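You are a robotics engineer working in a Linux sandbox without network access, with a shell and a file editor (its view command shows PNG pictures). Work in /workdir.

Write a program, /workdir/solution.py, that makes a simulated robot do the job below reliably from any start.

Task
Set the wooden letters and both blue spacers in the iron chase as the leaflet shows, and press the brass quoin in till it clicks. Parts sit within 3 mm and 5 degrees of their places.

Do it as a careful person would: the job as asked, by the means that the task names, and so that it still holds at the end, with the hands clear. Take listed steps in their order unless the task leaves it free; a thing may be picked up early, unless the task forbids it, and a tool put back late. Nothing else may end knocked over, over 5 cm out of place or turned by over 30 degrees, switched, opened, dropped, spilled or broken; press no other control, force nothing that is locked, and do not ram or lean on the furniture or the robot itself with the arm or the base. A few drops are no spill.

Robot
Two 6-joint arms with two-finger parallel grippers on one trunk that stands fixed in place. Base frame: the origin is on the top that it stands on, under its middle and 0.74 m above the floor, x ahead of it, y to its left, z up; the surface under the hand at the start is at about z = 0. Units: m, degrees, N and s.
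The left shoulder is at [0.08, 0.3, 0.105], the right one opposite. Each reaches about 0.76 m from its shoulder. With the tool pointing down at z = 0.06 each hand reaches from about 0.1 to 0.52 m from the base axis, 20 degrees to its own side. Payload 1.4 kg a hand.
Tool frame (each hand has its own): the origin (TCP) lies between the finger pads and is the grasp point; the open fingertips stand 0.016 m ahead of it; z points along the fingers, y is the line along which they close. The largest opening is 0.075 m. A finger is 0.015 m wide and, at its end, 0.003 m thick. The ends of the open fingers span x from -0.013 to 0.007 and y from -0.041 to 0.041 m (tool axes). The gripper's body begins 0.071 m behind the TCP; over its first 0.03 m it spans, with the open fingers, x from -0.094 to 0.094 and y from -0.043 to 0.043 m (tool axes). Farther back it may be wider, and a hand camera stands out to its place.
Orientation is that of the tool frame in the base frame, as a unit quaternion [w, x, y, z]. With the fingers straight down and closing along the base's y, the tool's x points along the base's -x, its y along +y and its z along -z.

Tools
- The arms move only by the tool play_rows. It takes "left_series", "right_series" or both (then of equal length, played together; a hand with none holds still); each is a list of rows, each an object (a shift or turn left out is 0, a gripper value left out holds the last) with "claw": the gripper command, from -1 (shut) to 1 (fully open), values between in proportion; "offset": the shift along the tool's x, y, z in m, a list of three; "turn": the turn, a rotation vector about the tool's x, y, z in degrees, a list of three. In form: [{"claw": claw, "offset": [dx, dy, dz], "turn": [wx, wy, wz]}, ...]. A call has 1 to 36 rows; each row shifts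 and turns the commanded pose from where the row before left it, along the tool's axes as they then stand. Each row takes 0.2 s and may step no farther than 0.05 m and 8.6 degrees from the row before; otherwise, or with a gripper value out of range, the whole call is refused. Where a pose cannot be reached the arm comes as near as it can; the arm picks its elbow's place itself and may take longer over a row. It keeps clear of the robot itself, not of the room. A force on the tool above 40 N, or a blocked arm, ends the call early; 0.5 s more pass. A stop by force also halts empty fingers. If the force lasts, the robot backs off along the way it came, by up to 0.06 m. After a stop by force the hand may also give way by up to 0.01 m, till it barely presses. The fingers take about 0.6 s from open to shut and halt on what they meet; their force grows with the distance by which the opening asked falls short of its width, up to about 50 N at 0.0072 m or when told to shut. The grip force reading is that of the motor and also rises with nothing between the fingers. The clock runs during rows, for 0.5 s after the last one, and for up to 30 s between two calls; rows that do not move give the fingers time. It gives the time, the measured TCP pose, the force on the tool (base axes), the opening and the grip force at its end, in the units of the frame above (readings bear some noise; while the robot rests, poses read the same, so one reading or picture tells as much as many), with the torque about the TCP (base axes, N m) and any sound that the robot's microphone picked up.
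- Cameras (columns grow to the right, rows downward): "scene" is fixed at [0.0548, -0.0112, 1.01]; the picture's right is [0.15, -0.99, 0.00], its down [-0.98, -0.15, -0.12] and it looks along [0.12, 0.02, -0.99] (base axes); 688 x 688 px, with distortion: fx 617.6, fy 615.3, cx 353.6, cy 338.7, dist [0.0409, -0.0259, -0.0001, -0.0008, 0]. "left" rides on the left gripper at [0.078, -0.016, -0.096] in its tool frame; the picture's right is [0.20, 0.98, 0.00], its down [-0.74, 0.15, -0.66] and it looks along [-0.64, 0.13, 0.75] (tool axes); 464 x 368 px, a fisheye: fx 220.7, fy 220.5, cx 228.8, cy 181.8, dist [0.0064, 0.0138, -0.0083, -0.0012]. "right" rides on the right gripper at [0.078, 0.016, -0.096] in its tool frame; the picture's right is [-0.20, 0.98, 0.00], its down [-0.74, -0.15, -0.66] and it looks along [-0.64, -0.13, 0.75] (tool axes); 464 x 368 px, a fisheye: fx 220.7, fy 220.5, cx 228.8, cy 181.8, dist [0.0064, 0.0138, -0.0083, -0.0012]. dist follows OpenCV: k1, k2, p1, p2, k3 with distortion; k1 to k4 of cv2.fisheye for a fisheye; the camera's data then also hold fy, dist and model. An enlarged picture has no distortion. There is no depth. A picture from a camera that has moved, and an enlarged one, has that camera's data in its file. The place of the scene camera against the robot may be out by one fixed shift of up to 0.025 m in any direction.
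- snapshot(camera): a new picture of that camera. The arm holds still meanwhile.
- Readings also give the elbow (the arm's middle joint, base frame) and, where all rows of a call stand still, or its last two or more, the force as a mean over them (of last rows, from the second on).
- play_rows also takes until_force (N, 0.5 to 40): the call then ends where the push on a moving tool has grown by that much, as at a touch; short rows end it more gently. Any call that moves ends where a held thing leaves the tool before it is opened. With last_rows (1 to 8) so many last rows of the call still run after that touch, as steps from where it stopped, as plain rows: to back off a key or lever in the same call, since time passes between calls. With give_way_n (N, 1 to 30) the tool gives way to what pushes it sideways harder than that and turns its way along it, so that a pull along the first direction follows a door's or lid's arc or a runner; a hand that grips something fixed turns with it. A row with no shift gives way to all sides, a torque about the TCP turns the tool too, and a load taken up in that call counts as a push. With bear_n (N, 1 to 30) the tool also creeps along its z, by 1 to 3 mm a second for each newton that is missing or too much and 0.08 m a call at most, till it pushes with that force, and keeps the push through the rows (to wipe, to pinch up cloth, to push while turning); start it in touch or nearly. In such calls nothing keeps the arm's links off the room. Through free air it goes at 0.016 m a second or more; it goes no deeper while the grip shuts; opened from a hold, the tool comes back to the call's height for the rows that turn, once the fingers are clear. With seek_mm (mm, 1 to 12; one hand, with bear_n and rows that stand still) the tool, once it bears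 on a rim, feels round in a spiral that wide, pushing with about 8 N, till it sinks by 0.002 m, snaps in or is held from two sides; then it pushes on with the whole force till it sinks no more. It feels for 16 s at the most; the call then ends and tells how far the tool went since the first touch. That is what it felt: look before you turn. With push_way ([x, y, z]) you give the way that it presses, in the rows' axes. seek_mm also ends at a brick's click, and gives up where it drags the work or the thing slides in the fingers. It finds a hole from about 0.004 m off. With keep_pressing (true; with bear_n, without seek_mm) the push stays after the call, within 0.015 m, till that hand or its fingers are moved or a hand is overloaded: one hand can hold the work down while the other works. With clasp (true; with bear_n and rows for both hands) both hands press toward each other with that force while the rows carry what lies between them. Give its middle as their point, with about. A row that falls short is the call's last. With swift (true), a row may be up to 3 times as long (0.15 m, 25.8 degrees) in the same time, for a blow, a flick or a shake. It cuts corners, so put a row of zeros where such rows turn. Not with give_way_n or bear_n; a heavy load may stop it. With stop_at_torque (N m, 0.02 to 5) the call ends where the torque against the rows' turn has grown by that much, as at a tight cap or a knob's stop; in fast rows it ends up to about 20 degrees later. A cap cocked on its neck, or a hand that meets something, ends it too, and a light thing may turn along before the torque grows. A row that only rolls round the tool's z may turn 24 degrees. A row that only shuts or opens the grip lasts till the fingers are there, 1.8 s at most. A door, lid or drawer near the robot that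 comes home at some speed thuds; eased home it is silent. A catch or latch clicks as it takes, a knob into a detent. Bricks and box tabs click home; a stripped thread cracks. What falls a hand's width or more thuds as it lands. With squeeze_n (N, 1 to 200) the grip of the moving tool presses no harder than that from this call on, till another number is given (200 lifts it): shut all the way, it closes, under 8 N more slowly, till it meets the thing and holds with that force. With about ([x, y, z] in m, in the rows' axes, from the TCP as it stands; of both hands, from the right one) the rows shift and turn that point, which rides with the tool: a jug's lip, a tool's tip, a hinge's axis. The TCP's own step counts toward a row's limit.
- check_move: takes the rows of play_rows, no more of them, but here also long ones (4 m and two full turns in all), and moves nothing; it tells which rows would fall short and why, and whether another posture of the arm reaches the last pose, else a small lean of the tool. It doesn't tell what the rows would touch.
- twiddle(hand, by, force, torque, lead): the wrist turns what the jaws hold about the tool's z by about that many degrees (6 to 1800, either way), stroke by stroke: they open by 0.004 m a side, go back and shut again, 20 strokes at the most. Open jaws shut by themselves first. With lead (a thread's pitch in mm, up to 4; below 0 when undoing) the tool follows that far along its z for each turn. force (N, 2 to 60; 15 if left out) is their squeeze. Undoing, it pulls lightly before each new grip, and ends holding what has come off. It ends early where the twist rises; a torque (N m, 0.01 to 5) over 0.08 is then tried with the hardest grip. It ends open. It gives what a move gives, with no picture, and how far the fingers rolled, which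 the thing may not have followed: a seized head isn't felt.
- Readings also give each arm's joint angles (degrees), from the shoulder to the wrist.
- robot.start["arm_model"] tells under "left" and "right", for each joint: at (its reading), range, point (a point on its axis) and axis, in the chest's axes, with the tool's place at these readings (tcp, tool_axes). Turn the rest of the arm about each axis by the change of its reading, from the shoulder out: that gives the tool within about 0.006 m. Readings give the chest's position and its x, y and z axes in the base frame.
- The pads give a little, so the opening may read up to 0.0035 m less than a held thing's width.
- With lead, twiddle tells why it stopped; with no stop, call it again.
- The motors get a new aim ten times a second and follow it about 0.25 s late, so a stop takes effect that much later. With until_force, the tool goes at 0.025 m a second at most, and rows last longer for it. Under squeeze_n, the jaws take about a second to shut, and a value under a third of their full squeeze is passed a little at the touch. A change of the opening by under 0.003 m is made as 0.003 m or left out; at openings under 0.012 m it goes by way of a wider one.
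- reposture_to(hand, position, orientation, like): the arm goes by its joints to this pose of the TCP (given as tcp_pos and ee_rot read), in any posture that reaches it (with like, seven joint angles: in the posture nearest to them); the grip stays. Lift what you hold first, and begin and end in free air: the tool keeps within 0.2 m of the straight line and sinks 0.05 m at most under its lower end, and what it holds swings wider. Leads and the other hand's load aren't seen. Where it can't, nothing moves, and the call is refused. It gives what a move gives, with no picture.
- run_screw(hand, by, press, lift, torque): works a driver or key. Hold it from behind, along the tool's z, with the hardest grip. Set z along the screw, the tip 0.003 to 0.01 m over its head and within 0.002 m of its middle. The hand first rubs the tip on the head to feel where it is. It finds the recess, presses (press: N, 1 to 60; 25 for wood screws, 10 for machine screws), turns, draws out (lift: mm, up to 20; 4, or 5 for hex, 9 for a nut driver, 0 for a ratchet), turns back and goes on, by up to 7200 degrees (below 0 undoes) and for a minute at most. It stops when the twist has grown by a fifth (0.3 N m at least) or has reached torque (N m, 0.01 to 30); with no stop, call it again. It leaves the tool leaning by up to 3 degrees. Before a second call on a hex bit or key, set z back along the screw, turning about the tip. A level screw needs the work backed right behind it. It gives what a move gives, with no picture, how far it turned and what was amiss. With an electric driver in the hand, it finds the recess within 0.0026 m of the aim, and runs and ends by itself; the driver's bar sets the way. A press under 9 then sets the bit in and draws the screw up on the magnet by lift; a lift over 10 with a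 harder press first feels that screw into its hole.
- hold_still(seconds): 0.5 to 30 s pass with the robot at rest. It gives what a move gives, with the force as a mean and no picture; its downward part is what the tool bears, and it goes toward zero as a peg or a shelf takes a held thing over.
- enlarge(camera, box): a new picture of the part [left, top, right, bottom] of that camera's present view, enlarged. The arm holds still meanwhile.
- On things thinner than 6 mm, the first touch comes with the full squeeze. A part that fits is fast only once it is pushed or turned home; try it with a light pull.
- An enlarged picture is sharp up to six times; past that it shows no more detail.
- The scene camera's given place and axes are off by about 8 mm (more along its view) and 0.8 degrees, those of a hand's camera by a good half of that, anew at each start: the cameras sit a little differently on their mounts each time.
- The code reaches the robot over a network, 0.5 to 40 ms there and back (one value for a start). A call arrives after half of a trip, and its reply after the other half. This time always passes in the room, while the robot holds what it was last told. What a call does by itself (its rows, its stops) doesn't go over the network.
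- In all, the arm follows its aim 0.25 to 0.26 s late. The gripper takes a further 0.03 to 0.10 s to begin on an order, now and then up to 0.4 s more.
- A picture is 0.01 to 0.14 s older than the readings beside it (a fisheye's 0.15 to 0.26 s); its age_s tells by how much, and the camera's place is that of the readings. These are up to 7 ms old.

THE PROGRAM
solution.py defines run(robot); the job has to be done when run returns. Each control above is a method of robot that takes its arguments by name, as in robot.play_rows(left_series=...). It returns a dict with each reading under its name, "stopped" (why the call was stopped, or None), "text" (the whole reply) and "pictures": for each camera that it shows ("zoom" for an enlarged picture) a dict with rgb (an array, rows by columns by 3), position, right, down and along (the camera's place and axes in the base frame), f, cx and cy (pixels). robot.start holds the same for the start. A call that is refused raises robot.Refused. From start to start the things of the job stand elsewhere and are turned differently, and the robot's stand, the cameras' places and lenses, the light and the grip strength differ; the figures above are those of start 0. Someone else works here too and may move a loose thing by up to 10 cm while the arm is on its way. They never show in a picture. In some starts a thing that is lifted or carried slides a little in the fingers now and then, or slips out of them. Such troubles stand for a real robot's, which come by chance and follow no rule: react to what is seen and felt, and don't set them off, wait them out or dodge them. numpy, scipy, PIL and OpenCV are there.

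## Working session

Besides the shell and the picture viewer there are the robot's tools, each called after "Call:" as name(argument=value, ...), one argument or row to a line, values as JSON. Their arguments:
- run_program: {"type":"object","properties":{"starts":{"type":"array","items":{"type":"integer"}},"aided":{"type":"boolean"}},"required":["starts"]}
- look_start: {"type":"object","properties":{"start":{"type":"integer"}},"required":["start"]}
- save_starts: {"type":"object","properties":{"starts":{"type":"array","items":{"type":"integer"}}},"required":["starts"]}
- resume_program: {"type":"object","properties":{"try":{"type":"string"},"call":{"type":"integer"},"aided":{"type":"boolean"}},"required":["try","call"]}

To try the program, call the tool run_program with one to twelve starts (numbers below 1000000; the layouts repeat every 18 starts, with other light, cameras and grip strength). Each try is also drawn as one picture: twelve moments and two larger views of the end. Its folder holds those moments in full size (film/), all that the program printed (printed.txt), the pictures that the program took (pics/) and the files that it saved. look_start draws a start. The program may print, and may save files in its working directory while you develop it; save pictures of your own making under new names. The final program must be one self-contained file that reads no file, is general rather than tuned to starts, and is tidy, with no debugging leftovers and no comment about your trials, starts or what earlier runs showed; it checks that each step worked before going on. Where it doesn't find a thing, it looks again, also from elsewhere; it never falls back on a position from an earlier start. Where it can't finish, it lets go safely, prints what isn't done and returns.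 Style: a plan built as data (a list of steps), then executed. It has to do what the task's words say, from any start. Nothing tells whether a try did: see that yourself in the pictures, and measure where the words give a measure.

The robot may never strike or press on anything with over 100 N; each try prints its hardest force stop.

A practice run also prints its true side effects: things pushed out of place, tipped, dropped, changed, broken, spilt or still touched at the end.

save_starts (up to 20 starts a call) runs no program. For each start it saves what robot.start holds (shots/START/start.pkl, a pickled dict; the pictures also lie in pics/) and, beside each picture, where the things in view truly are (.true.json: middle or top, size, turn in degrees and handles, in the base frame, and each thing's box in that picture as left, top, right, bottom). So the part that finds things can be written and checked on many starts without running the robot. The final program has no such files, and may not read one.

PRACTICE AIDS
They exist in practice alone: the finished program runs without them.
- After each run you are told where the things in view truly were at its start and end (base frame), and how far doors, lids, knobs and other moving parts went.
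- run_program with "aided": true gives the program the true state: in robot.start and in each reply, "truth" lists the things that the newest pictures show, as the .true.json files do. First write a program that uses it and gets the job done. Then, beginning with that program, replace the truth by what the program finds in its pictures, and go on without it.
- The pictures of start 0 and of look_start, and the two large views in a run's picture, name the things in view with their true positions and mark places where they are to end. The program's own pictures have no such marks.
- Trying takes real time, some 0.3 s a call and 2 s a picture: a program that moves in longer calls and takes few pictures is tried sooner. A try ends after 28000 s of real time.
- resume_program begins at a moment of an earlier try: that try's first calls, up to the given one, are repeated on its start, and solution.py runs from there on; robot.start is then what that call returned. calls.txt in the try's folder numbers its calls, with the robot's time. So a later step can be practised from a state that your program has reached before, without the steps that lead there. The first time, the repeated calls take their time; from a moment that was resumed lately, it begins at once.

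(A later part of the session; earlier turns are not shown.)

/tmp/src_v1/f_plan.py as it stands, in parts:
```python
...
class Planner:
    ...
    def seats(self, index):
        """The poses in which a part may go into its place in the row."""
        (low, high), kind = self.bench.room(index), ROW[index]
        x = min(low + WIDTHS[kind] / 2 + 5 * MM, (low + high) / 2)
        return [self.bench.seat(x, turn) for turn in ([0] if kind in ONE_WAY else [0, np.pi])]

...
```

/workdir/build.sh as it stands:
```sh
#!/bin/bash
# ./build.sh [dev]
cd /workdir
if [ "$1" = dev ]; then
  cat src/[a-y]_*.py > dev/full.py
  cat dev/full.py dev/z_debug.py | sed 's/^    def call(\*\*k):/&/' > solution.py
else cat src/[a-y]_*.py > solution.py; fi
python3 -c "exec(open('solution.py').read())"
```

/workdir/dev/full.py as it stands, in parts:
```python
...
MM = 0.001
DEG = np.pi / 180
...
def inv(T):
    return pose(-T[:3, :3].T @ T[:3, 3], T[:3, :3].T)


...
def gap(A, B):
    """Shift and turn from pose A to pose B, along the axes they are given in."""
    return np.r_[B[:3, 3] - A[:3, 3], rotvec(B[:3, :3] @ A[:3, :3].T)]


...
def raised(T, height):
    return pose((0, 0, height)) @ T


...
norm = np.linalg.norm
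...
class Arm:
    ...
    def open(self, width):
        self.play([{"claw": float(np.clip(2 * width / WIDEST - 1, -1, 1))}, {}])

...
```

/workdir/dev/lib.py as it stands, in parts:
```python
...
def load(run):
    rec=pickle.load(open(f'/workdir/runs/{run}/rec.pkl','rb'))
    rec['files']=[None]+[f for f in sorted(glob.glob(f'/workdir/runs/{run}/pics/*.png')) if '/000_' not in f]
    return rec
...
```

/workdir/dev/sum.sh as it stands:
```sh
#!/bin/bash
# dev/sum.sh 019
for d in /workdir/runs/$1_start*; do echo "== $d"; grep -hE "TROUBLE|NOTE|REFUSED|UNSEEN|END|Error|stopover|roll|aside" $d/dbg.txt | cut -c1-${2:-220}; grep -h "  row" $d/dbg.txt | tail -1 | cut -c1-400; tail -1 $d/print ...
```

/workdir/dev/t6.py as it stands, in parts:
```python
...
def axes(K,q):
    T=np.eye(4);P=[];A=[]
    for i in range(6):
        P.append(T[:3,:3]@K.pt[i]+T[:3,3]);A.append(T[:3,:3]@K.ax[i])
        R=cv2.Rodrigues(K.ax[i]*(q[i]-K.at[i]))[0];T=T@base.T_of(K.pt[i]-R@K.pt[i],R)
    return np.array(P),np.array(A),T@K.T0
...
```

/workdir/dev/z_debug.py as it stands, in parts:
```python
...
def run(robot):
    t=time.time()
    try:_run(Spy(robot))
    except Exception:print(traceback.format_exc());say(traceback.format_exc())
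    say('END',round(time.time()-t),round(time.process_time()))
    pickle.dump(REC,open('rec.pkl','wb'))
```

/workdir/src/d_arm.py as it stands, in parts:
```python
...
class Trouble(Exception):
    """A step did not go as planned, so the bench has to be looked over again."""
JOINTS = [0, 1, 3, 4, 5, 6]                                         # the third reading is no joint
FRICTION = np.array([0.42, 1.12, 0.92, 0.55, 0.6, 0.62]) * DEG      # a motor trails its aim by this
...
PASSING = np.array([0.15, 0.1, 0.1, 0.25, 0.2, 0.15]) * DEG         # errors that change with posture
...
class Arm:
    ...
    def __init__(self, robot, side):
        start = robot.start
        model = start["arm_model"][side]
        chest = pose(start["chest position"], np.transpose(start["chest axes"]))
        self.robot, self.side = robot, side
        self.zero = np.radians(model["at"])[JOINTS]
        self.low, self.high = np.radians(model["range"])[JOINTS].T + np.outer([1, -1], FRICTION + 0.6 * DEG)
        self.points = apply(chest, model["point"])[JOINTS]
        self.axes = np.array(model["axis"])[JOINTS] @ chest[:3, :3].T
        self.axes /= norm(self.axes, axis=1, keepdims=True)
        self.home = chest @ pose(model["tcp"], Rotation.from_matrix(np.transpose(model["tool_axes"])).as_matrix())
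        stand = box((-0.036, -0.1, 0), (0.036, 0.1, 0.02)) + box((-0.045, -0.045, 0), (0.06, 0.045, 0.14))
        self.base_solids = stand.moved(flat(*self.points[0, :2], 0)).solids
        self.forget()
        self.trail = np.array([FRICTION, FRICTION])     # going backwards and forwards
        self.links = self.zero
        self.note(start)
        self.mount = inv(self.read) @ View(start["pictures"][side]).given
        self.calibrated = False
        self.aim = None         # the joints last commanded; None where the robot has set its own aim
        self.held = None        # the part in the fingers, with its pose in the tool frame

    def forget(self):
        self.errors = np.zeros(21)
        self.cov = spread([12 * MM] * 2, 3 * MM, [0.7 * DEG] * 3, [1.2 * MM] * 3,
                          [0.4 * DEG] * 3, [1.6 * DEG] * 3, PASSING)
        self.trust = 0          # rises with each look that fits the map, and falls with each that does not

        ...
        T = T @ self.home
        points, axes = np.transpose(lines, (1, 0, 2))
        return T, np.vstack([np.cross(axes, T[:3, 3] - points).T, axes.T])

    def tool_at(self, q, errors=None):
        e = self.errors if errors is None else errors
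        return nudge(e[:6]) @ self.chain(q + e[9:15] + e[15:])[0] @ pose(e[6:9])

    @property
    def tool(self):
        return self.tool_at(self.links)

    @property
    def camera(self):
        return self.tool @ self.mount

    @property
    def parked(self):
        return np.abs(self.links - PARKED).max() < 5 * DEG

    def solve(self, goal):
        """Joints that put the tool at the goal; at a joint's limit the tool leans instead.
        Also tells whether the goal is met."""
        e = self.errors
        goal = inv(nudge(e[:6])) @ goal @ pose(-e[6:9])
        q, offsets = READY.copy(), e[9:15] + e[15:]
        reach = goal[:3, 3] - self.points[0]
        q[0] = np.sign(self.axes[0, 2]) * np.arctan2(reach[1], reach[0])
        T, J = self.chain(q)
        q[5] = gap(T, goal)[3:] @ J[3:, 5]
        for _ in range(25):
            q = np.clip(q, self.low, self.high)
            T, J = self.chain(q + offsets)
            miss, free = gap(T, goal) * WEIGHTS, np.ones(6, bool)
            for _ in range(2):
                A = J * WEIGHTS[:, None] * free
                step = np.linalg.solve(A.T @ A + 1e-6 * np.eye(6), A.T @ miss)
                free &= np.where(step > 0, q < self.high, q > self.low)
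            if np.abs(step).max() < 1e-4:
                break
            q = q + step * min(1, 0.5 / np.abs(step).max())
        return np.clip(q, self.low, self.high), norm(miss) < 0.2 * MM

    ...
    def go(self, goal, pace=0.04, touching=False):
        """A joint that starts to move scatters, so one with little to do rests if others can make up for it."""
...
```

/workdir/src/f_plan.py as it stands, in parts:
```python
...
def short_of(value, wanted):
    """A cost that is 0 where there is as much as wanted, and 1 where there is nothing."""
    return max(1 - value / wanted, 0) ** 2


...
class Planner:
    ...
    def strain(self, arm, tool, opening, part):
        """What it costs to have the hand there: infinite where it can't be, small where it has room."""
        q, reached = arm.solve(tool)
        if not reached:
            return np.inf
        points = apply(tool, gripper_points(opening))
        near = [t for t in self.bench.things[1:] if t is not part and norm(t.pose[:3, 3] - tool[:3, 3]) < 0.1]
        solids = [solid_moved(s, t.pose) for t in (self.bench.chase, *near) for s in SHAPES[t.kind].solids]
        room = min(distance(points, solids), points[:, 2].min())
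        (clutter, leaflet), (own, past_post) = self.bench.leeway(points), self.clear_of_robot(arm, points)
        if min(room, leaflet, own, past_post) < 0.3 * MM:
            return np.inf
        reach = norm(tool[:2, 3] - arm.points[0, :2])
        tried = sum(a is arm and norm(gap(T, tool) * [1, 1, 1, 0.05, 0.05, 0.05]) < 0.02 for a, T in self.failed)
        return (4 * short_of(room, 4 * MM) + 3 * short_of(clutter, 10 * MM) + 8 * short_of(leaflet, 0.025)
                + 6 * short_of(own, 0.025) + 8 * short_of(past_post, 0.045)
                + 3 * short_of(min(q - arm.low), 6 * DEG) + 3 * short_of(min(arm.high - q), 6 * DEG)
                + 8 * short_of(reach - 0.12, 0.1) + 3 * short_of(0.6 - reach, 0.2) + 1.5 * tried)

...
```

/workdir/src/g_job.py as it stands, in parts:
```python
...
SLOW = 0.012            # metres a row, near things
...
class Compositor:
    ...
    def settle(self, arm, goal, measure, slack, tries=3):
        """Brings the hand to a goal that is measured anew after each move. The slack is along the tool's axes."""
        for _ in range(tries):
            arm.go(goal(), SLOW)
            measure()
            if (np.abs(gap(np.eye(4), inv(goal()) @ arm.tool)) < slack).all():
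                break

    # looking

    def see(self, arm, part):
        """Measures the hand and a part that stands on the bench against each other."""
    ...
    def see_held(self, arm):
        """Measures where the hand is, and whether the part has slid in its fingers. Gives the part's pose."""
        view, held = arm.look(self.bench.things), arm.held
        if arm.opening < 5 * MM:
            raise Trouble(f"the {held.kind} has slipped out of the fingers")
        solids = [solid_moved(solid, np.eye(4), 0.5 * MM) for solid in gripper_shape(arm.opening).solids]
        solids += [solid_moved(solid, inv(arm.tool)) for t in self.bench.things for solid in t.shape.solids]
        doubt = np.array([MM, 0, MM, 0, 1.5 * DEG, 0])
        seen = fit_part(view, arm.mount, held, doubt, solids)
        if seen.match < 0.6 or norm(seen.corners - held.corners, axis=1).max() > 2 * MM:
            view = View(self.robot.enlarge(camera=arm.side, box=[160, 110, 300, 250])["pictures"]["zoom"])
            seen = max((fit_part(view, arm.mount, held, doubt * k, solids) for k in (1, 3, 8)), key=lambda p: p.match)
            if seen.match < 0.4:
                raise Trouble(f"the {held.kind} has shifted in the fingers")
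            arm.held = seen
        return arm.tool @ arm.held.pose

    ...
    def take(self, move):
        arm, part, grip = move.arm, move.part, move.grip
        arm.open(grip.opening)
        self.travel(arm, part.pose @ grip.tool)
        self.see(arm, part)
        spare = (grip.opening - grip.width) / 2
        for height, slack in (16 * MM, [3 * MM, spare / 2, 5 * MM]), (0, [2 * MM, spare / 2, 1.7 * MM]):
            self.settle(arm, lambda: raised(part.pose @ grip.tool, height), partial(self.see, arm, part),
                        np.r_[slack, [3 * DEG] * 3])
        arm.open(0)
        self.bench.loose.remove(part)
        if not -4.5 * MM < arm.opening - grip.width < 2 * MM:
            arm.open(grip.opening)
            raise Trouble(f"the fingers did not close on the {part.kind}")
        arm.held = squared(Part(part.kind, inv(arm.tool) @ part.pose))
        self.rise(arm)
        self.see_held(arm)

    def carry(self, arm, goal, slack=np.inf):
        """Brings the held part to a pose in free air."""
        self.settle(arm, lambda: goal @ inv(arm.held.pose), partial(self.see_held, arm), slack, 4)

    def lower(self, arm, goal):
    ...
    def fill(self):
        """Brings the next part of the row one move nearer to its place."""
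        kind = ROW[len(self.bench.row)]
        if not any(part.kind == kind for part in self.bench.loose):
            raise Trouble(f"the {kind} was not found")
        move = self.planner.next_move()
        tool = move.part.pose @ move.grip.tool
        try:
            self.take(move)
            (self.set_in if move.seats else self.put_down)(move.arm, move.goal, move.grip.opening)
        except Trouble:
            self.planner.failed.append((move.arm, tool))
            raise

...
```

View /workdir/start0/pics/000_scene.png

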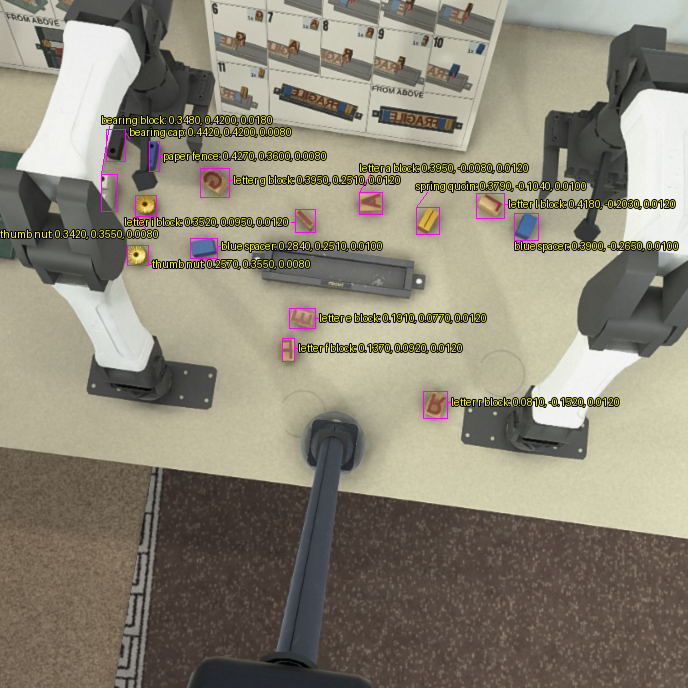

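```bash
cd /workdir && ls runs runs/020_start7 && grep -n "" runs/020_start7/dbg.txt | sed -n 95,190p | cut -c1-230; python3 -c "
import pickle,json,glob
s=pickle.load(open('shots/7/start.pkl','rb'))
print(s['arm_model'])
print(open(glob.glob('shots/7/pics/*scene*.true.json')[0]).read()[:2500])"
```

```text
runs:
002_start1
003_start1
004_start0
005_start0
005_start3
006_start0
006_start3
007_start3
008_start3
009_start13
009_start15
009_start6
010_start0
010_start14
010_start4
011_start0
012_start0
012_start1
012_start2
012_start3
013_start3
014_start3
015_start0
015_start3
016_start3
017_start3
018_start0
019_start0
019_start1
019_start2
019_start4
020_start2
020_start4
020_start5
020_start6
020_start7
020_start8

runs/020_start7:
calls.txt
dbg.txt
film
film.png
pics
printed.txt
rec.pkl
solution.py
95:[112 146.0 p61]   locate l 0.77 [ 0.12 -0.27 -0.16 -0.1   0.01  0.08]
96:[112 146.0 p61]   held E 1.0 slid [0. 0. 0. 0. 0. 0.] in chase [-75.93   0.5    7.34] [-0.71 -0.01  0.18] TRUE err [ 0.78  0.16 -0.27] yaw 0.0 tilt 1
97:[113 147.6 p61]   go l [227.27 148.05  33.87] miss [-0.04  0.02  0.01  0.01  0.01  0.  ] F [-1.4, 0.0, 0.0]
98:[114 148.8 p61]   open 48.0 47.9 0.0
99:[115 150.9 p61]   go l [226.12 147.49  73.  ] miss [-0.87  0.11 -0.99 -0.07  0.07 -0.06] F [-0.3, 0.0, -1.8]
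100:[119 158.5 p63] SURVEY loose [('quoin', 1.0), ('A', 0.89), ('F', 0.96), ('G', 0.89), ('L', 0.82), ('spacer', 0.79), ('R', 0.79), ('I', 0.69)]
101:[119 158.5 p63]   row [('spacer', 0.92, 0.2, -0.5), ('E', 0.85, 0.4, 0.2)]
102:[119 158.5 p63] PLAN 2 L direct right cost 0.21 0.0 w 36 from [ 271.63 -311.28    0.  ] -77 to [226.37 118.68   6.  ] -90 t 0.0
103:[120 159.8 p63]   open 48.0 47.9 0.0
104:[122 167.9 p63]   go r [ 272.32 -314.2    73.  ] miss [0.24 0.61 0.19 0.29 0.29 0.28] F [1.3, 0.4, 0.7]
105:[123 167.9 p64]   locate r 0.85 [-0.61  1.57 -1.82  0.45  0.16  0.13]
106:[123 167.9 p64]   see L [-0.03  0.03  0.    0.    0.   -0.04]
107:[124 170.3 p64]   go r [ 272.29 -314.17   43.5 ] miss [-0.74  1.27  0.38  0.45  0.64  0.07] F [-0.2, 0.1, 0.6]
108:[125 170.3 p65]   locate r 0.95 [ 0.47  0.12  0.13  0.09 -0.09  0.03]
109:[125 170.3 p65]   see L [ 0.   -0.01  0.    0.    0.   -0.42]
110:[126 172.5 p65]   go r [ 272.27 -314.18   27.5 ] miss [ 0.88  0.4  -0.05  0.27 -0.12 -0.1 ] F [0.4, 0.8, 0.9]
111:[127 172.5 p66]   locate r 0.92 [-0.5  -0.32 -0.36 -0.03  0.09 -0.05]
112:[127 172.5 p66]   see L [ 0.01  0.06  0.    0.    0.   -0.16]
113:[128 173.6 p66]   open 0 35.0 55.1
114:[129 175.9 p66]   go r [ 272.01 -314.24   73.  ] miss [ 0.37  0.07 -0.49 -0.04  0.17 -0.01] F [-0.1, -0.8, -2.5]
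115:[130 175.9 p67]   locate r 0.67 [-0.    0.13  0.1   0.04 -0.03  0.05]
116:[130 175.9 p67]   held L 1.0 slid [0. 0. 0. 0. 0. 0.] in chase [379.66  46.49  45.91] [-0.17  0.   12.8 ] TRUE err [-0.64 -0.55  0.31] yaw -0.4 tilt 0
117:[131 180.7 p67]   go r [226.36 115.62  73.  ] miss [ 2.06 17.06  1.75  5.73 -1.18  0.01] F [-1.2, -4.2, -1.2]
118:[132 180.7 p68]   locate r 0.81 [-0.48  0.65 -1.82 -0.09 -0.26  0.25]
119:[132 180.7 p68]   held L 1.0 slid [0. 0. 0. 0. 0. 0.] in chase [-70.27   2.16  46.67] [1.41 5.65 0.27] TRUE err [0.01 1.37 0.01] yaw -0.9 tilt 6
120:[133 183.1 p68]   go r [226.36 115.62  59.09] miss [ 1.91  8.32 -2.12  1.94 -1.34  0.2 ] F [-0.3, -1.6, -0.5]
121:[134 183.1 p69]   locate r 0.86 [ 0.08 -0.02 -1.27 -0.14 -0.17 -0.01]
122:[134 183.1 p69]   held L 1.0 slid [0. 0. 0. 0. 0. 0.] in chase [-59.09   2.66  29.12] [1.51 1.8  0.2 ] TRUE err [-0.54  0.96 -0.49] yaw 0.0 tilt 2
123:[135 185.5 p69]   go r [226.36 115.62  59.09] miss [ 3.53 11.62 -2.79  2.51 -1.73  0.84] F [-1.2, -2.0, -0.7]
124:[136 185.5 p70]   locate r 0.88 [ 0.35  0.44 -0.37  0.06 -0.13  0.05]
125:[136 185.5 p70]   held L 1.0 slid [0. 0. 0. 0. 0. 0.] in chase [-63.22   4.64  29.42] [1.85 2.57 0.89] TRUE err [-0.61  0.93 -0.19] yaw -0.3 tilt 3
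126:[137 187.7 p70]   go r [226.36 115.62  59.09] miss [ 3.46 11.59 -3.75  2.41 -1.77  0.51] F [2.5, 3.7, 2.0]
127:[138 187.7 p71]   locate r 0.86 [-0.03 -0.19  0.17 -0.05 -0.05 -0.03]
128:[138 187.7 p71]   held L 1.0 slid [0. 0. 0. 0. 0. 0.] in chase [-62.46   4.21  28.98] [1.82 2.36 0.48] TRUE err [-0.05  1.21 -0.64] yaw -0.7 tilt 3
129:[139 189.9 p71]   go r [226.36 115.62  59.09] miss [ 2.7   9.07 -4.02  1.87 -1.64  0.47] F [-1.4, -3.4, -1.3]
130:[140 189.9 p72]   locate r 0.86 [ 0.46  0.64  0.38  0.18 -0.15 -0.  ]
131:[140 189.9 p72]   held L 1.0 slid [0. 0. 0. 0. 0. 0.] in chase [-60.62   3.93  28.9 ] [1.79 2.05 0.47] TRUE err [-0.32  1.44 -0.71] yaw -0.7 tilt 3
132:[141 192.1 p72]   go r [226.36 115.62  45.09] miss [ 0.45 -1.9   4.4  -0.82 -1.15  0.47] F [1.0, 1.9, 0.7]
133:[142 192.1 p73]   locate r 0.8 [ 1.84 -1.63  0.77 -0.21 -0.1  -0.3 ]
134:[142 192.1 p73]   held L 1.0 slid [0. 0. 0. 0. 0. 0.] in chase [-45.95   2.88  23.53] [ 1.25 -1.03  0.17] TRUE err [-0.31  1.38 -1.07] yaw 0.0 tilt 1
135:[143 194.3 p73]   go r [226.36 115.62  45.09] miss [-0.09  0.7  -2.36 -0.22 -0.25  0.18] F [1.0, 2.6, 0.7]
136:[144 194.3 p74]   locate r 0.78 [-0.29 -0.46 -0.68 -0.15  0.16 -0.04]
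137:[144 194.3 p74]   held L 1.0 slid [0. 0. 0. 0. 0. 0.] in chase [-50.01  -0.35  15.35] [ 0.09 -0.36  0.14] TRUE err [-0.3   1.32 -1.25] yaw -0.0 tilt 0
138:[145 195.9 p74]   go r [226.36 115.62  45.09] miss [ 0.34  2.15  9.43  0.75 -0.55  0.16] F [-1.0, -4.1, -1.4]
139:[146 195.9 p75]   locate r 0.85 [ 0.18  0.66  0.53  0.21 -0.07  0.01]
140:[146 195.9 p75]   held L 1.0 slid [0. 0. 0. 0. 0. 0.] in chase [-53.21   0.79  28.42] [0.62 0.96 0.17] TRUE err [-0.26  1.25 -1.18] yaw 0.0 tilt 1
141:[147 198.1 p75]   go r [226.36 115.62  45.09] miss [ 0.51  3.06  7.06  0.75 -0.53  0.25] F [0.3, 1.9, 1.9]
142:[148 198.1 p76]   locate r 0.84 [-0.19 -1.06 -0.89 -0.31  0.15 -0.03]
143:[148 198.1 p76]   held L 1.0 slid [0. 0. 0. 0. 0. 0.] in chase [-52.16   0.49  24.6 ] [0.38 0.45 0.22] TRUE err [-0.51  1.3  -1.  ] yaw -0.9 tilt 1
144:[149 200.7 p76]   go r [226.36 115.62  32.69] miss [-1.25 -3.04  1.3  -0.34 -0.19  0.25] F [1.5, 6.0, 3.2]
145:[150 200.7 p77]   locate r 0.75 [ 0.63 -0.34 -0.25 -0.1  -0.15 -0.01]
146:[150 200.7 p77]   held L 1.0 slid [0. 0. 0. 0. 0. 0.] in chase [-46.36  -0.46   7.02] [ 0.35 -0.43  0.24] TRUE err [-0.47  0.68 -1.58] yaw -0.9 tilt 0
147:[151 202.9 p77]   go r [226.38 122.52  33.39] miss [-0.72 -1.84  0.95 -0.54  0.33 -0.49] F [-8.5, -24.8, 4.8]
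148:[152 202.9 p78]   locate r 0.73 [ 0.95  0.15 -0.47  0.04 -0.08 -0.03]
149:[152 202.9 p78]   held L 1.0 slid [0. 0. 0. 0. 0. 0.] in chase [-54.92   0.14   7.16] [-0.25 -0.5  -0.52] TRUE err [-0.72  1.25 -1.44] yaw -0.7 tilt 1
150:[153 204.5 p78]   go r [226.61 120.83  33.88] miss [-0.09  0.3   0.14  0.02  0.02  0.01] F [-5.0, -15.8, 5.5]
151:[154 205.6 p78]   open 48.0 47.9 0.1
152:[155 207.7 p78]   go r [226.32 121.5   73.  ] miss [ 5.37 17.75  7.26  8.06 -2.56  0.43] F [-0.7, -0.6, -2.4]
153:[173 216.4 p94] SURVEY loose [('quoin', 1.0), ('A', 0.89), ('F', 0.96), ('G', 0.89), ('spacer', 0.79), ('R', 0.79), ('I', 0.69), ('L', 0.76)]
154:[173 216.4 p94]   row [('spacer', 0.95, 0.1, -0.3)]
155:[173 216.4 p94]   UNSEEN [('letter e block', [0.227, 0.155, 0.017], 90.0, 90)]
156:[173 216.4 p94] TROUBLE the E was not found
157:[189 216.4 p110] SURVEY loose [('quoin', 1.0), ('A', 0.89), ('F', 0.96), ('G', 0.89), ('spacer', 0.79), ('R', 0.79), ('I', 0.69), ('L', 0.76)]
158:[189 216.4 p110]   row [('spacer', 0.55, 0.1, -0.3)]
159:[189 216.4 p110]   UNSEEN [('letter e block', [0.227, 0.155, 0.017], 90.0, 90)]
160:[189 216.4 p110] TROUBLE the E was not found
161:[205 216.4 p126] SURVEY loose [('quoin', 1.0), ('A', 0.89), ('F', 0.96), ('G', 0.89), ('spacer', 0.79), ('R', 0.79), ('I', 0.69), ('L', 0.76)]
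162:[205 216.4 p126]   row [('spacer', 0.55, 0.1, -0.3)]
163:[205 216.4 p126]   UNSEEN [('letter e block', [0.227, 0.155, 0.017], 90.0, 90)]
164:[205 216.4 p126] TROUBLE the E was not found
165:[221 216.4 p142] SURVEY loose [('quoin', 1.0), ('A', 0.89), ('F', 0.96), ('G', 0.89), ('spacer', 0.79), ('R', 0.79), ('I', 0.69), ('L', 0.76)]
166:[221 216.4 p142]   row [('spacer', 0.54, 0.1, -0.3)]
167:[221 216.4 p142]   UNSEEN [('letter e block', [0.227, 0.155, 0.017], 90.0, 90)]
168:[221 216.4 p142] TROUBLE the E was not found
169:[237 216.4 p158] SURVEY loose [('quoin', 1.0), ('A', 0.89), ('F', 0.96), ('G', 0.89), ('spacer', 0.79), ('R', 0.79), ('I', 0.69), ('L', 0.76)]
170:[237 216.4 p158]   row [('spacer', 0.55, 0.1, -0.3)]
171:[237 216.4 p158]   UNSEEN [('letter e block', [0.227, 0.155, 0.017], 90.0, 90)]
172:[237 216.4 p158] TROUBLE the E was not found
173:[253 216.4 p174] SURVEY loose [('quoin', 1.0), ('A', 0.89), ('F', 0.96), ('G', 0.89), ('spacer', 0.79), ('R', 0.79), ('I', 0.69), ('L', 0.76)]
174:[253 216.4 p174]   row [('spacer', 0.55, 0.1, -0.3)]
175:[253 216.4 p174]   UNSEEN [('letter e block', [0.227, 0.155, 0.017], 90.0, 90)]
176:[253 216.4 p174] TROUBLE the E was not found
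177:[269 216.4 p190] SURVEY loose [('quoin', 1.0), ('A', 0.89), ('F', 0.96), ('G', 0.89), ('spacer', 0.79), ('R', 0.79), ('I', 0.69), ('L', 0.76)]
178:[269 216.4 p190]   row [('spacer', 0.55, 0.1, -0.3)]
179:[269 216.4 p190]   UNSEEN [('letter e block', [0.227, 0.155, 0.017], 90.0, 90)]
180:[269 216.4 p190] TROUBLE the E was not found
181:[285 216.4 p206] SURVEY loose [('quoin', 1.0), ('A', 0.89), ('F', 0.96), ('G', 0.89), ('spacer', 0.79), ('R', 0.79), ('I', 0.69), ('L', 0.76)]
182:[285 216.4 p206]   row [('spacer', 0.56, 0.1, -0.3)]
183:[285 216.4 p206]   UNSEEN [('letter e block', [0.227, 0.155, 0.017], 90.0, 90)]
184:[285 216.4 p206] TROUBLE the E was not found
185:[301 216.4 p222] SURVEY loose [('quoin', 1.0), ('A', 0.89), ('F', 0.96), ('G', 0.89), ('spacer', 0.79), ('R', 0.79), ('I', 0.69), ('L', 0.76)]
186:[301 216.4 p222]   row [('spacer', 0.56, 0.1, -0.3)]
187:[301 216.4 p222]   UNSEEN [('letter e block', [0.227, 0.155, 0.017], 90.0, 90)]
188:[301 216.4 p222] TROUBLE the E was not found
189:[317 216.4 p238] SURVEY loose [('quoin', 1.0), ('A', 0.89), ('F', 0.96), ('G', 0.89), ('spacer', 0.79), ('R', 0.79), ('I', 0.69), ('L', 0.76)]
190:[317 216.4 p238]   row [('spacer', 0.55, 0.1, -0.3)]
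{'left': {'at': [0.52, 24.7, 0.0, 78.71, 76.76, 89.34, 0.78], 'range': [[-148.0, 173.0], [-88.0, 118.0], [0.0, 0.0], [2.0, 175.0], [-88.0, 88.0], [2.0, 178.0], [-118.0, 118.0]], 'point': [[0.06, 0.3, -0.0409], [0.08, 0.2998, 0.0], [0.08, 0.2998, 0.0], [0.1903, 0.2988, 0.2399], [0.4425, 0.2965, 0.2414], [0.4818, 0.2962, 0.1673], [0.4422, 0.2962, 0.1321]], 'axis': [[0.0, 0.0, -1.0], [0.009, 1.0, 0.0], [0.0, 0.0, 0.0], [0.009, 1.0, 0.0], [0.009, 1.0, 0.0], [1.0, -0.009, -0.003], [0.0031, 0.0114, 0.9999]], 'slides': [False, False, False, False, False, False, False], 'tcp': [0.3978, 0.2945, 0.0013], 'tool_axes': [[-1.0, -0.0047, 0.0032], [-0.0047, 0.9999, -0.0114], [-0.0031, -0.0114, -0.9999]]}, 'right': {'at': [0.49, 25.38, 0.0, 73.77, 81.55, 89.38, 0.74], 'range': [[-148.0, 173.0], [-88.0, 118.0], [0.0, 0.0], [2.0, 175.0], [-88.0, 88.0], [2.0, 178.0], [-118.0, 118.0]], 'point': [[0.06, -0.3, -0.0409], [0.08, -0.2998, 0.0], [0.08, -0.2998, 0.0], [0.1932, -0.2988, 0.2386], [0.4446, -0.2967, 0.2588], [0.4832, -0.2964, 0.1843], [0.4432, -0.2964, 0.1495]], 'axis': [[0.0, 0.0, 1.0], [-0.0085, 1.0, 0.0], [0.0, 0.0, 0.0], [-0.0085, 1.0, 0.0], [-0.0085, 1.0, 0.0], [-0.9999, -0.0085, 0.0122], [-0.0123, 0.0107, -0.9999]], 'slides': [False, False, False, False, False, False, False], 'tcp': [0.3976, -0.2948, 0.0191], 'tool_axes': [[-0.9999, 0.0043, 0.0123], [0.0045, 0.9999, 0.0107], [-0.0123, 0.0107, -0.9999]]}}
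{"time_s": 0.0, "things": [{"name": "blue spacer", "centre": [0.302, 0.012, 0.01], "size": [0.022, 0.036, 0.02], "yaw": -76.0, "tilt": 0, "foot_top_z": [0.0, 0.02], "box": [327, 283, 350, 315]}, {"name": "letter e block", "centre": [0.276, 0.255, 0.012], "size": [0.022, 0.036, 0.023], "yaw": -119.0, "tilt": 0, "foot_top_z": [0.0, 0.023], "box": [141, 307, 172, 341]}, {"name": "letter l block", "centre": [0.273, -0.299, 0.012], "size": [0.02, 0.036, 0.023], "yaw": -76.0, "tilt": 0, "foot_top_z": [0.0, 0.023], "box": [558, 296, 585, 327]}, {"name": "letter i block", "centre": [0.335, 0.341, 0.012], "size": [0.012, 0.036, 0.023], "yaw": 131.0, "tilt": 0, "foot_top_z": [0.0, 0.023], "box": [79, 269, 107, 298]}, {"name": "letter g block", "centre": [0.396, 0.244, 0.012], "size": [0.027, 0.036, 0.023], "yaw": 114.0, "tilt": 0, "foot_top_z": [0.0, 0.023], "box": [152, 221, 183, 257]}, {"name": "letter a block", "centre": [0.343, -0.182, 0.012], "size": [0.029, 0.036, 0.023], "yaw": 48.0, "tilt": 0, "foot_top_z": [0.0, 0.023], "box": [463, 247, 498, 284]}, {"name": "letter r block", "centre": [0.353, 0.157, 0.012], "size": [0.025, 0.036, 0.023], "yaw": -6.0, "tilt": 0, "foot_top_z": [0.0, 0.023], "box": [215, 255, 246, 279]}, {"name": "letter f block", "centre": [0.389, 0.071, 0.012], "size": [0.018, 0.036, 0.023], "yaw": 158.0, "tilt": 0, "foot_top_z": [0.0, 0.023], "box": [279, 227, 309, 253]}, {"name": "blue spacer", "centre": [0.361, 0.017, 0.01], "size": [0.022, 0.036, 0.02], "yaw": 116.0, "tilt": 0, "foot_top_z": [0.0, 0.02], "box": [320, 241, 347, 275]}, {"name": "spring quoin", "centre": [0.288, -0.108, 0.01], "size": [0.02, 0.036, 0.02], "yaw": -111.0, "tilt": 0, "foot_top_z": [0.0, 0.02], "box": [416, 290, 440, 322]}, {"name": "paper fence", "centre": [0.377, 0.41, 0.008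], "size": [0.014, 0.044, 0.016], "yaw": -90.0, "tilt": 0, "foot_top_z": [0.0, 0.016], "box": [36, 239, 53, 274]}, {"name": "thumb nut", "centre": [0.292, 0.405, 0.008], "size": [0.031, 0.031, 0.015], "yaw": -90.0, "tilt": 0, "foot_top_z": [0.0, 0.015]}, {"name": "bearing cap", "centre": [0.392, 0.47, 0.008], "size": [0.018, 0.056, 0.016], "yaw": -93.0, "tilt": 0, "foot_top_z": [0.0, 0.016]}, {"name": "bearing block", "centre": [0.298, 0.47, 0.018], "size": [0.018, 0.056, 0.036], "yaw": -88.0, "tilt": 0, "foot_top_z": [0.0, 0.037]}, {"name": "thumb nut", "centre": [0.207, 0.405, 0.008], "size": [0.031, 0.031, 0.015], "yaw": -90.0, "tilt": 0, "foot_top_z": [0.0, 0.015]}, {"name": "bearing 
```

```bash
cd /workdir && cp -r src /tmp/src_v2 && python3 - <<'E'
import re
def sub(f,a,b):
    s=open(f).read(); assert s.count(a)==1,(f,a,s.count(a)); open(f,'w').write(s.replace(a,b))
d='src/d_arm.py'
sub(d,'''        self.low, self.high = np.radians(model["range"])[JOINTS].T + np.outer([1, -1], FRICTION + 0.6 * DEG)
''','''        self.range = np.radians(model["range"])[JOINTS].T
''')
sub(d,'''[1.6 * DEG] * 3, PASSING)''','''[2.1 * DEG] * 3, PASSING)''')
sub(d,'''    def solve(self, goal):''','''    @property
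    def limits(self):
        """Both the aim and the true angle of a joint have to stay in its range."""
        (low, high), offsets = self.range, self.errors[9:15]
        return (low + np.maximum(FRICTION + 0.6 * DEG, 1.8 * DEG - offsets),
                high - np.maximum(FRICTION + 0.6 * DEG, 1.8 * DEG + offsets))

    def solve(self, goal):''')
sub(d,'''        e = self.errors
        goal =''','''        e, (low, high) = self.errors, self.limits
        goal =''')
s=open(d).read().replace('self.low, self.high','low, high').replace('q < self.high, q > self.low','q < high, q > low');open(d,'w').write(s)
f='src/f_plan.py'
sub(f,'''                + 3 * short_of(min(q - arm.low), 6 * DEG) + 3 * short_of(min(arm.high - q), 6 * DEG)
                + 8 * short_of(reach - 0.12, 0.1) + 3 * short_of(0.6 - reach, 0.2) + 1.5 * tried)''',
'''                + 3 * short_of(np.abs(q - arm.limits).min(), 6 * DEG)
                + 8 * short_of(reach - 0.12, 0.1) + 10 * short_of(q[2], 65 * DEG) + 1.5 * tried)''')
g='src/g_job.py'
sub(g,'''        """Brings the hand to a goal that is measured anew after each move. The slack is along the tool's axes."""
        for _ in range(tries):
            arm.go(goal(), SLOW)
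            measure()
            if (np.abs(gap(np.eye(4), inv(goal()) @ arm.tool)) < slack).all():
                break
''','''        """Brings the hand to a goal that is measured anew after each move.
        The slack is along the tool's axes. Gives the miss that remains, in slacks."""
        for _ in range(tries):
            arm.go(goal(), SLOW)
            measure()
            miss = np.max(np.abs(gap(np.eye(4), inv(goal()) @ arm.tool)) / slack)
            if miss < 1:
                break
        return miss
''')
sub(g,'''            self.settle(arm, lambda: raised(part.pose @ grip.tool, height), partial(self.see, arm, part),
                        np.r_[slack, [3 * DEG] * 3])
''','''            miss = self.settle(arm, lambda: raised(part.pose @ grip.tool, height), partial(self.see, arm, part),
                               np.r_[slack, [3 * DEG] * 3])
            if miss > (2 if height else 3):
                raise Trouble(f"the hand did not get to the {part.kind}")
''')
sub(g,'''        self.settle(arm, lambda: goal @ inv(arm.held.pose), partial(self.see_held, arm), slack, 4)
''','''        if self.settle(arm, lambda: goal @ inv(arm.held.pose), partial(self.see_held, arm), slack, 4) > 2.5:
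            raise Trouble(f"the hand did not bring the {arm.held.kind} to its place")
''')
sub(g,'''            arm.held = seen
''','''            if norm(seen.middle - held.middle) > 2 * MM or norm(gap(held.pose, seen.pose)[3:]) > 7 * DEG:
                arm.held = seen
''')
sub(g,'''        tool = move.part.pose @ move.grip.tool
        try:
            self.take(move)
''','''        tool = move.part.pose @ move.grip.tool
        try:
            self.take(move)
            tool = move.goal @ move.grip.tool
''')
E
./build.sh dev && grep -n "low\|high" src/d_arm.py src/f_plan.py
```

```text
src/d_arm.py:95:        (low, high), offsets = self.range, self.errors[9:15]
src/d_arm.py:96:        return (low + np.maximum(FRICTION + 0.6 * DEG, 1.8 * DEG - offsets),
src/d_arm.py:97:                high - np.maximum(FRICTION + 0.6 * DEG, 1.8 * DEG + offsets))
src/d_arm.py:102:        e, (low, high) = self.errors, self.limits
src/d_arm.py:110:            q = np.clip(q, low, high)
src/d_arm.py:116:                free &= np.where(step > 0, q < high, q > low)
src/d_arm.py:120:        return np.clip(q, low, high), norm(miss) < 0.2 * MM
src/d_arm.py:142:    def follow(self, aims):
src/d_arm.py:153:        return self.follow([self.aim + way / 2, self.aim + way])
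src/d_arm.py:170:        reply = self.follow([*easing, *first + np.outer(np.cumsum(speed) / speed.sum(), way)])
src/f_plan.py:51:    for axis, sign, lean, shift, shallow, spare in product(
src/f_plan.py:58:            tool = raised(tool, depth - (8.5 - shallow) * MM)
src/f_plan.py:60:            cost = (lean / 16) ** 2 + abs(shift) * 0.2 + shallow * 0.6 + (6 - spare) * 0.2
```

Call:
run_program(
  starts=[3,7,9,10,11,12,13,14,15,16,17],
  aided=true,
)

```text
start 3: the program did not end by itself; ended at 29 s after 35 calls; force stops 0; side effects: none; picture: runs/021_start3/film.png
truly, at the start (base frame, m): blue spacer middle [0.374, -0.016, 0.01], turned -39.0 degrees; letter e block middle [0.335, -0.129, 0.012], turned 128.0 degrees; letter l block middle [0.189, 0.058, 0.012], turned -175.0 degrees; letter i block middle [0.295, -0.221, 0.012], turned 140.0 degrees; letter g block middle [0.423, 0.251, 0.012], turned 158.0 degrees; letter a block middle [0.391, 0.113, 0.012], turned 110.0 degrees; letter r block middle [0.202, -0.234, 0.012], turned 135.0 degrees; letter f block middle [0.332, 0.175, 0.012], turned -27.0 degrees; blue spacer middle [0.332, -0.295, 0.01], turned 170.0 degrees; spring quoin middle [0.206, -0.104, 0.01], turned 74.0 degrees; paper fence middle [0.427, 0.36, 0.008], turned -90.0 degrees; thumb nut middle [0.342, 0.355, 0.008], turned -90.0 degrees; bearing block middle [0.348, 0.42, 0.018], turned -88.0 degrees; bearing cap middle [0.442, 0.42, 0.008], turned -93.0 degrees; thumb nut middle [0.257, 0.355, 0.008], turned -90.0 degrees; bearing block middle [0.256, 0.42, 0.018], turned -92.0 degrees
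truly, at the end (base frame, m): blue spacer middle [0.374, -0.016, 0.01], turned -39.0 degrees; letter e block middle [0.335, -0.129, 0.012], turned 128.0 degrees; letter l block middle [0.189, 0.058, 0.012], turned -175.0 degrees; letter i block middle [0.295, -0.221, 0.012], turned 140.0 degrees; letter g block middle [0.423, 0.251, 0.012], turned 158.0 degrees; letter a block middle [0.391, 0.113, 0.012], turned 110.0 degrees; letter r block middle [0.202, -0.234, 0.012], turned 135.0 degrees; letter f block middle [0.332, 0.175, 0.012], turned -27.0 degrees; blue spacer middle [0.332, -0.295, 0.01], turned 170.0 degrees; spring quoin middle [0.206, -0.104, 0.01], turned 74.0 degrees; bearing block middle [0.256, 0.48, 0.018], turned -92.0 degrees; bearing block middle [0.256, 0.42, 0.018], turned -92.0 degrees; bearing block middle [0.348, 0.48, 0.018], turned -88.0 degrees; bearing block middle [0.348, 0.42, 0.018], turned -88.0 degrees; thumb nut middle [0.257, 0.355, 0.008], turned -90.0 degrees; thumb nut middle [0.342, 0.355, 0.008], turned -90.0 degrees

start 7: the program did not end by itself; ended at 29 s after 32 calls; force stops 0; side effects: none; picture: runs/021_start7/film.png
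truly, at the start (base frame, m): blue spacer middle [0.302, 0.012, 0.01], turned -76.0 degrees; letter e block middle [0.276, 0.255, 0.012], turned -119.0 degrees; letter l block middle [0.273, -0.299, 0.012], turned -76.0 degrees; letter i block middle [0.335, 0.341, 0.012], turned 131.0 degrees; letter g block middle [0.396, 0.244, 0.012], turned 114.0 degrees; letter a block middle [0.343, -0.182, 0.012], turned 48.0 degrees; letter r block middle [0.353, 0.157, 0.012], turned -6.0 degrees; letter f block middle [0.389, 0.071, 0.012], turned 158.0 degrees; blue spacer middle [0.361, 0.017, 0.01], turned 116.0 degrees; spring quoin middle [0.288, -0.108, 0.01], turned -111.0 degrees; paper fence middle [0.377, 0.41, 0.008], turned -90.0 degrees; thumb nut middle [0.292, 0.405, 0.008], turned -90.0 degrees; bearing cap middle [0.392, 0.47, 0.008], turned -93.0 degrees; bearing block middle [0.298, 0.47, 0.018], turned -88.0 degrees; thumb nut middle [0.207, 0.405, 0.008], turned -90.0 degrees; bearing cap middle [0.392, 0.53, 0.008], turned -93.0 degrees
truly, at the end (base frame, m): blue spacer middle [0.302, 0.012, 0.01], turned -76.0 degrees; letter e block middle [0.276, 0.255, 0.012], turned -119.0 degrees; letter l block middle [0.273, -0.299, 0.012], turned -76.0 degrees; letter i block middle [0.335, 0.341, 0.012], turned 131.0 degrees; letter g block middle [0.396, 0.244, 0.012], turned 114.0 degrees; letter a block middle [0.343, -0.182, 0.012], turned 48.0 degrees; letter r block middle [0.353, 0.157, 0.012], turned -6.0 degrees; letter f block middle [0.389, 0.071, 0.012], turned 158.0 degrees; blue spacer middle [0.361, 0.017, 0.01], turned 116.0 degrees; spring quoin middle [0.288, -0.108, 0.01], turned -111.0 degrees; bearing block middle [0.206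, 0.53, 0.018], turned -92.0 degrees; bearing block middle [0.206, 0.47, 0.018], turned -92.0 degrees; bearing block middle [0.298, 0.53, 0.018], turned -88.0 degrees; bearing block middle [0.298, 0.47, 0.018], turned -88.0 degrees; thumb nut middle [0.207, 0.405, 0.008], turned -90.0 degrees; thumb nut middle [0.292, 0.405, 0.008], turned -90.0 degrees

start 9: the program did not end by itself; ended at 21 s after 30 calls; force stops 0; side effects: none; picture: runs/021_start9/film.png
truly, at the start (base frame, m): blue spacer middle [0.407, -0.009, 0.01], turned -130.0 degrees; letter e block middle [0.129, -0.082, 0.012], turned -138.0 degrees; letter l block middle [0.177, 0.086, 0.012], turned 10.0 degrees; letter i block middle [0.091, 0.127, 0.012], turned 146.0 degrees; letter g block middle [0.336, 0.226, 0.012], turned -170.0 degrees; letter a block middle [0.359, 0.119, 0.012], turned 126.0 degrees; letter r block middle [0.229, -0.219, 0.012], turned 150.0 degrees; letter f block middle [0.2, 0.007, 0.012], turned -19.0 degrees; blue spacer middle [0.174, -0.155, 0.01], turned -173.0 degrees; spring quoin middle [0.26, -0.317, 0.01], turned -19.0 degrees; paper fence middle [0.427, 0.36, 0.008], turned -90.0 degrees; thumb nut middle [0.342, 0.355, 0.008], turned -90.0 degrees; bearing block middle [0.348, 0.42, 0.018], turned -88.0 degrees; bearing cap middle [0.442, 0.42, 0.008], turned -93.0 degrees; thumb nut middle [0.257, 0.355, 0.008], turned -90.0 degrees; bearing block middle [0.256, 0.42, 0.018], turned -92.0 degrees
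truly, at the end (base frame, m): blue spacer middle [0.407, -0.009, 0.01], turned -130.0 degrees; letter e block middle [0.129, -0.082, 0.012], turned -138.0 degrees; letter l block middle [0.177, 0.086, 0.012], turned 10.0 degrees; letter i block middle [0.091, 0.127, 0.012], turned 146.0 degrees; letter g block middle [0.336, 0.226, 0.012], turned -170.0 degrees; letter a block middle [0.359, 0.119, 0.012], turned 126.0 degrees; letter r block middle [0.229, -0.219, 0.012], turned 150.0 degrees; letter f block middle [0.2, 0.007, 0.012], turned -19.0 degrees; blue spacer middle [0.174, -0.155, 0.01], turned -173.0 degrees; spring quoin middle [0.26, -0.317, 0.01], turned -19.0 degrees; bearing block middle [0.256, 0.48, 0.018], turned -92.0 degrees; bearing block middle [0.256, 0.42, 0.018], turned -92.0 degrees; bearing block middle [0.348, 0.48, 0.018], turned -88.0 degrees; bearing block middle [0.348, 0.42, 0.018], turned -88.0 degrees; thumb nut middle [0.257, 0.355, 0.008], turned -90.0 degrees; thumb nut middle [0.342, 0.355, 0.008], turned -90.0 degrees

start 10: the simulator could not run this start; take another

start 11: the simulator could not run this start; take another

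start 12: the simulator could not run this start; take another

start 13: the simulator could not run this start; take another

start 14: the simulator could not run this start; take another

start 15: the program ran to its end; ended at 807 s after 463 calls; force stops 0; side effects: none; picture: runs/021_start15/film.png
truly, at the start (base frame, m): blue spacer middle [0.113, 0.165, 0.01], turned -111.0 degrees; letter e block middle [0.183, 0.025, 0.012], turned -86.0 degrees; letter l block middle [0.378, -0.138, 0.012], turned 58.0 degrees; letter i block middle [0.366, 0.061, 0.012], turned 87.0 degrees; letter g block middle [0.217, 0.212, 0.012], turned 31.0 degrees; letter a block middle [0.408, 0.245, 0.012], turned -111.0 degrees; letter r block middle [0.422, 0.034, 0.012], turned -124.0 degrees; letter f block middle [0.352, 0.005, 0.012], turned -120.0 degrees; blue spacer middle [0.206, -0.106, 0.01], turned 56.0 degrees; spring quoin middle [0.261, -0.195, 0.01], turned 161.0 degrees; paper fence middle [0.427, 0.36, 0.008], turned -90.0 degrees; thumb nut middle [0.342, 0.355, 0.008], turned -90.0 degrees; bearing block middle [0.348, 0.42, 0.018], turned -88.0 degrees; bearing cap middle [0.442, 0.42, 0.008], turned -93.0 degrees; thumb nut middle [0.257, 0.355, 0.008], turned -90.0 degrees; bearing block middle [0.256, 0.42, 0.018], turned -92.0 degrees
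truly, at the end (base frame, m): blue spacer middle [0.277, -0.046, 0.016], turned -90.0 degrees; letter e block middle [0.277, 0.106, 0.018], turned -90.0 degrees; letter l block middle [0.277, 0.085, 0.018], turned -90.0 degrees; letter i block middle [0.277, 0.07, 0.018], turned 90.0 degrees; letter g block middle [0.277, 0.05, 0.018], turned -90.0 degrees; letter a block middle [0.277, 0.022, 0.018], turned -90.0 degrees; letter r block middle [0.277, -0.005, 0.018], turned -90.0 degrees; letter f block middle [0.277, -0.026, 0.018], turned -90.0 degrees; blue spacer middle [0.277, 0.128, 0.016], turned 90.0 degrees; spring quoin middle [0.277, -0.069, 0.016], turned -90.0 degrees; bearing block middle [0.256, 0.48, 0.018], turned -92.0 degrees; bearing block middle [0.256, 0.42, 0.018], turned -92.0 degrees; bearing block middle [0.348, 0.48, 0.018], turned -88.0 degrees; bearing block middle [0.348, 0.42, 0.018], turned -88.0 degrees; thumb nut middle [0.257, 0.355, 0.008], turned -90.0 degrees; thumb nut middle [0.342, 0.355, 0.008], turned -90.0 degrees
Done.

start 16: the simulator could not run this start; take another

start 17: the program did not end by itself; ended at 57 s after 43 calls; force stops 0; side effects: none; picture: runs/021_start17/film.png
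truly, at the start (base frame, m): blue spacer middle [0.358, 0.192, 0.01], turned 98.0 degrees; letter e block middle [0.454, 0.137, 0.012], turned 13.0 degrees; letter l block middle [0.123, -0.051, 0.012], turned -9.0 degrees; letter i block middle [0.319, 0.24, 0.012], turned -43.0 degrees; letter g block middle [0.209, -0.027, 0.012], turned 163.0 degrees; letter a block middle [0.326, -0.188, 0.012], turned 145.0 degrees; letter r block middle [0.287, -0.284, 0.012], turned 25.0 degrees; letter f block middle [0.278, 0.286, 0.012], turned 90.0 degrees; blue spacer middle [0.2, -0.174, 0.01], turned -169.0 degrees; spring quoin middle [0.412, -0.045, 0.01], turned 10.0 degrees; paper fence middle [0.427, 0.36, 0.008], turned -90.0 degrees; thumb nut middle [0.342, 0.355, 0.008], turned -90.0 degrees; bearing block middle [0.348, 0.42, 0.018], turned -88.0 degrees; bearing cap middle [0.442, 0.42, 0.008], turned -93.0 degrees; thumb nut middle [0.257, 0.355, 0.008], turned -90.0 degrees; bearing block middle [0.256, 0.42, 0.018], turned -92.0 degrees
truly, at the end (base frame, m): blue spacer middle [0.358, 0.192, 0.01], turned 98.0 degrees; letter e block middle [0.454, 0.137, 0.012], turned 13.0 degrees; letter l block middle [0.123, -0.051, 0.012], turned -9.0 degrees; letter i block middle [0.319, 0.24, 0.012], turned -43.0 degrees; letter g block middle [0.209, -0.027, 0.012], turned 163.0 degrees; letter a block middle [0.326, -0.188, 0.012], turned 145.0 degrees; letter r block middle [0.287, -0.284, 0.012], turned 25.0 degrees; letter f block middle [0.278, 0.286, 0.012], turned 90.0 degrees; blue spacer middle [0.2, -0.174, 0.01], turned -169.0 degrees; spring quoin middle [0.412, -0.045, 0.01], turned 10.0 degrees; bearing block middle [0.256, 0.48, 0.018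], turned -92.0 degrees; bearing block middle [0.256, 0.42, 0.018], turned -92.0 degrees; bearing block middle [0.348, 0.48, 0.018], turned -88.0 degrees; bearing block middle [0.348, 0.42, 0.018], turned -88.0 degrees; thumb nut middle [0.257, 0.355, 0.008], turned -90.0 degrees; thumb nut middle [0.342, 0.355, 0.008], turned -90.0 degrees
```

```bash
cd /workdir; free -m; df -h /workdir | tail -1; cat /sys/fs/cgroup/memory.events /sys/fs/cgroup/memory.max /sys/fs/cgroup/memory.peak 2>/dev/null; for s in 3 9 17; do echo == $s; tail -3 runs/021_start$s/dbg.txt | cut -c1-200; tail -5 runs/021_start$s/printed.txt| cut -c1-200; done; ps aux --sort=-rss | head -5; dev/sum.sh 021
```

```text
               total        used        free      shared  buff/cache   available
Mem:            3984         346        3646          13         210        3638
Swap:              0           0           0
/dev/vda        252G  3.4G   78G   5% /
== 3
== 9
== 17
[ 39  41.1 p30]   locate l 0.77 [ 0.27  1.05  1.22  0.26 -0.02  0.12]
[ 40  46.9 p30]   go l [307.63 131.33 100.  ] miss [-2.33  0.05 -0.78 -0.85 -0.22 -0.34] F [-0.5, 0.1, -0.8]
[ 41  46.9 p31]   locate l 0.86 [-0.37 -0.31  0.26 -0.23  0.07  0.17]
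USER       PID %CPU %MEM    VSZ   RSS TTY      STAT START   TIME COMMAND
root         1  0.5  0.3  66676 14268 ?        S<Ll Dec25   0:43 /process_api --firecracker-init --addr 0.0.0.0:2024 --max-ws-buffer-size 32768 --block-local-connections --log-vsock-port 5002 --control-vsock-port 5001 --listen-vsock-port 2024 --tcp-readiness-only --auth-required
agent    14304  0.0  0.1   7112  4232 ?        R    01:48   0:00 ps aux --sort=-rss
agent    14305  0.0  0.0   7696  3224 ?        S    01:48   0:00 head -5
== /workdir/runs/021_start10
== /workdir/runs/021_start11
== /workdir/runs/021_start12
== /workdir/runs/021_start13
== /workdir/runs/021_start14
[ 33  13.4 p27]   row []
== /workdir/runs/021_start15
[120 248.5 p62] PLAN 2 L stopover right cost 0.39 0.0 w 20 from [ 367.6  -147.07    0.  ] 58 to [ 176. -102.    0.] 30 t 1.1
[351 618.4 p164] PLAN 8 spacer stopover right cost 0.62 0.0 w 22 from [ 99.69 154.48   0.  ] 70 to [122.  76.   0.] 60 t 1.8
[457 794.1 p206] NOTE play_rows None ['heard: snap']
[463 806.2 p208] END 1127 100
[463 806.2 p208]   row [('spacer', 0.98, -0.5, 0.3), ('E', 1.0, -0.1, 0.3), ('L', 0.78, -0.1, 0.4), ('I', 0.59, -0.3, 0.0), ('G', 0.85, -0.2, 0.5), ('A', 0.81, -0.5, 0.6), ('R', 0.83, -0.6, 0.3), ('F', 1.0, -0.9, -0.0), ('spacer', 0.92, 0.1, -0.0), ('quoin', 0.98, 0.3, 0.1)]
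Done.
== /workdir/runs/021_start16
== /workdir/runs/021_start17
[ 34  13.4 p28]   row []
== /workdir/runs/021_start3
== /workdir/runs/021_start7
== /workdir/runs/021_start9
```

```bash
cd /workdir && dmesg 2>/dev/null | tail -5; sed -i "s/say('END',round(time.time()-t),round(time.process_time()))/import resource;say('END',round(time.time()-t),round(time.process_time()),'MB',resource.getrusage(0).ru_maxrss>>10)/" dev/z_debug.py && ./build.sh dev; (while true; do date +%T; free -m | sed -n 2p; ps aux --sort=-rss | sed -n 2,4p | awk '{print $1,$6,$11,$12,$13}'; sleep 20; done > /tmp/mem.log 2>&1 &) ; sleep 1; echo ok
```

```text
ok
```

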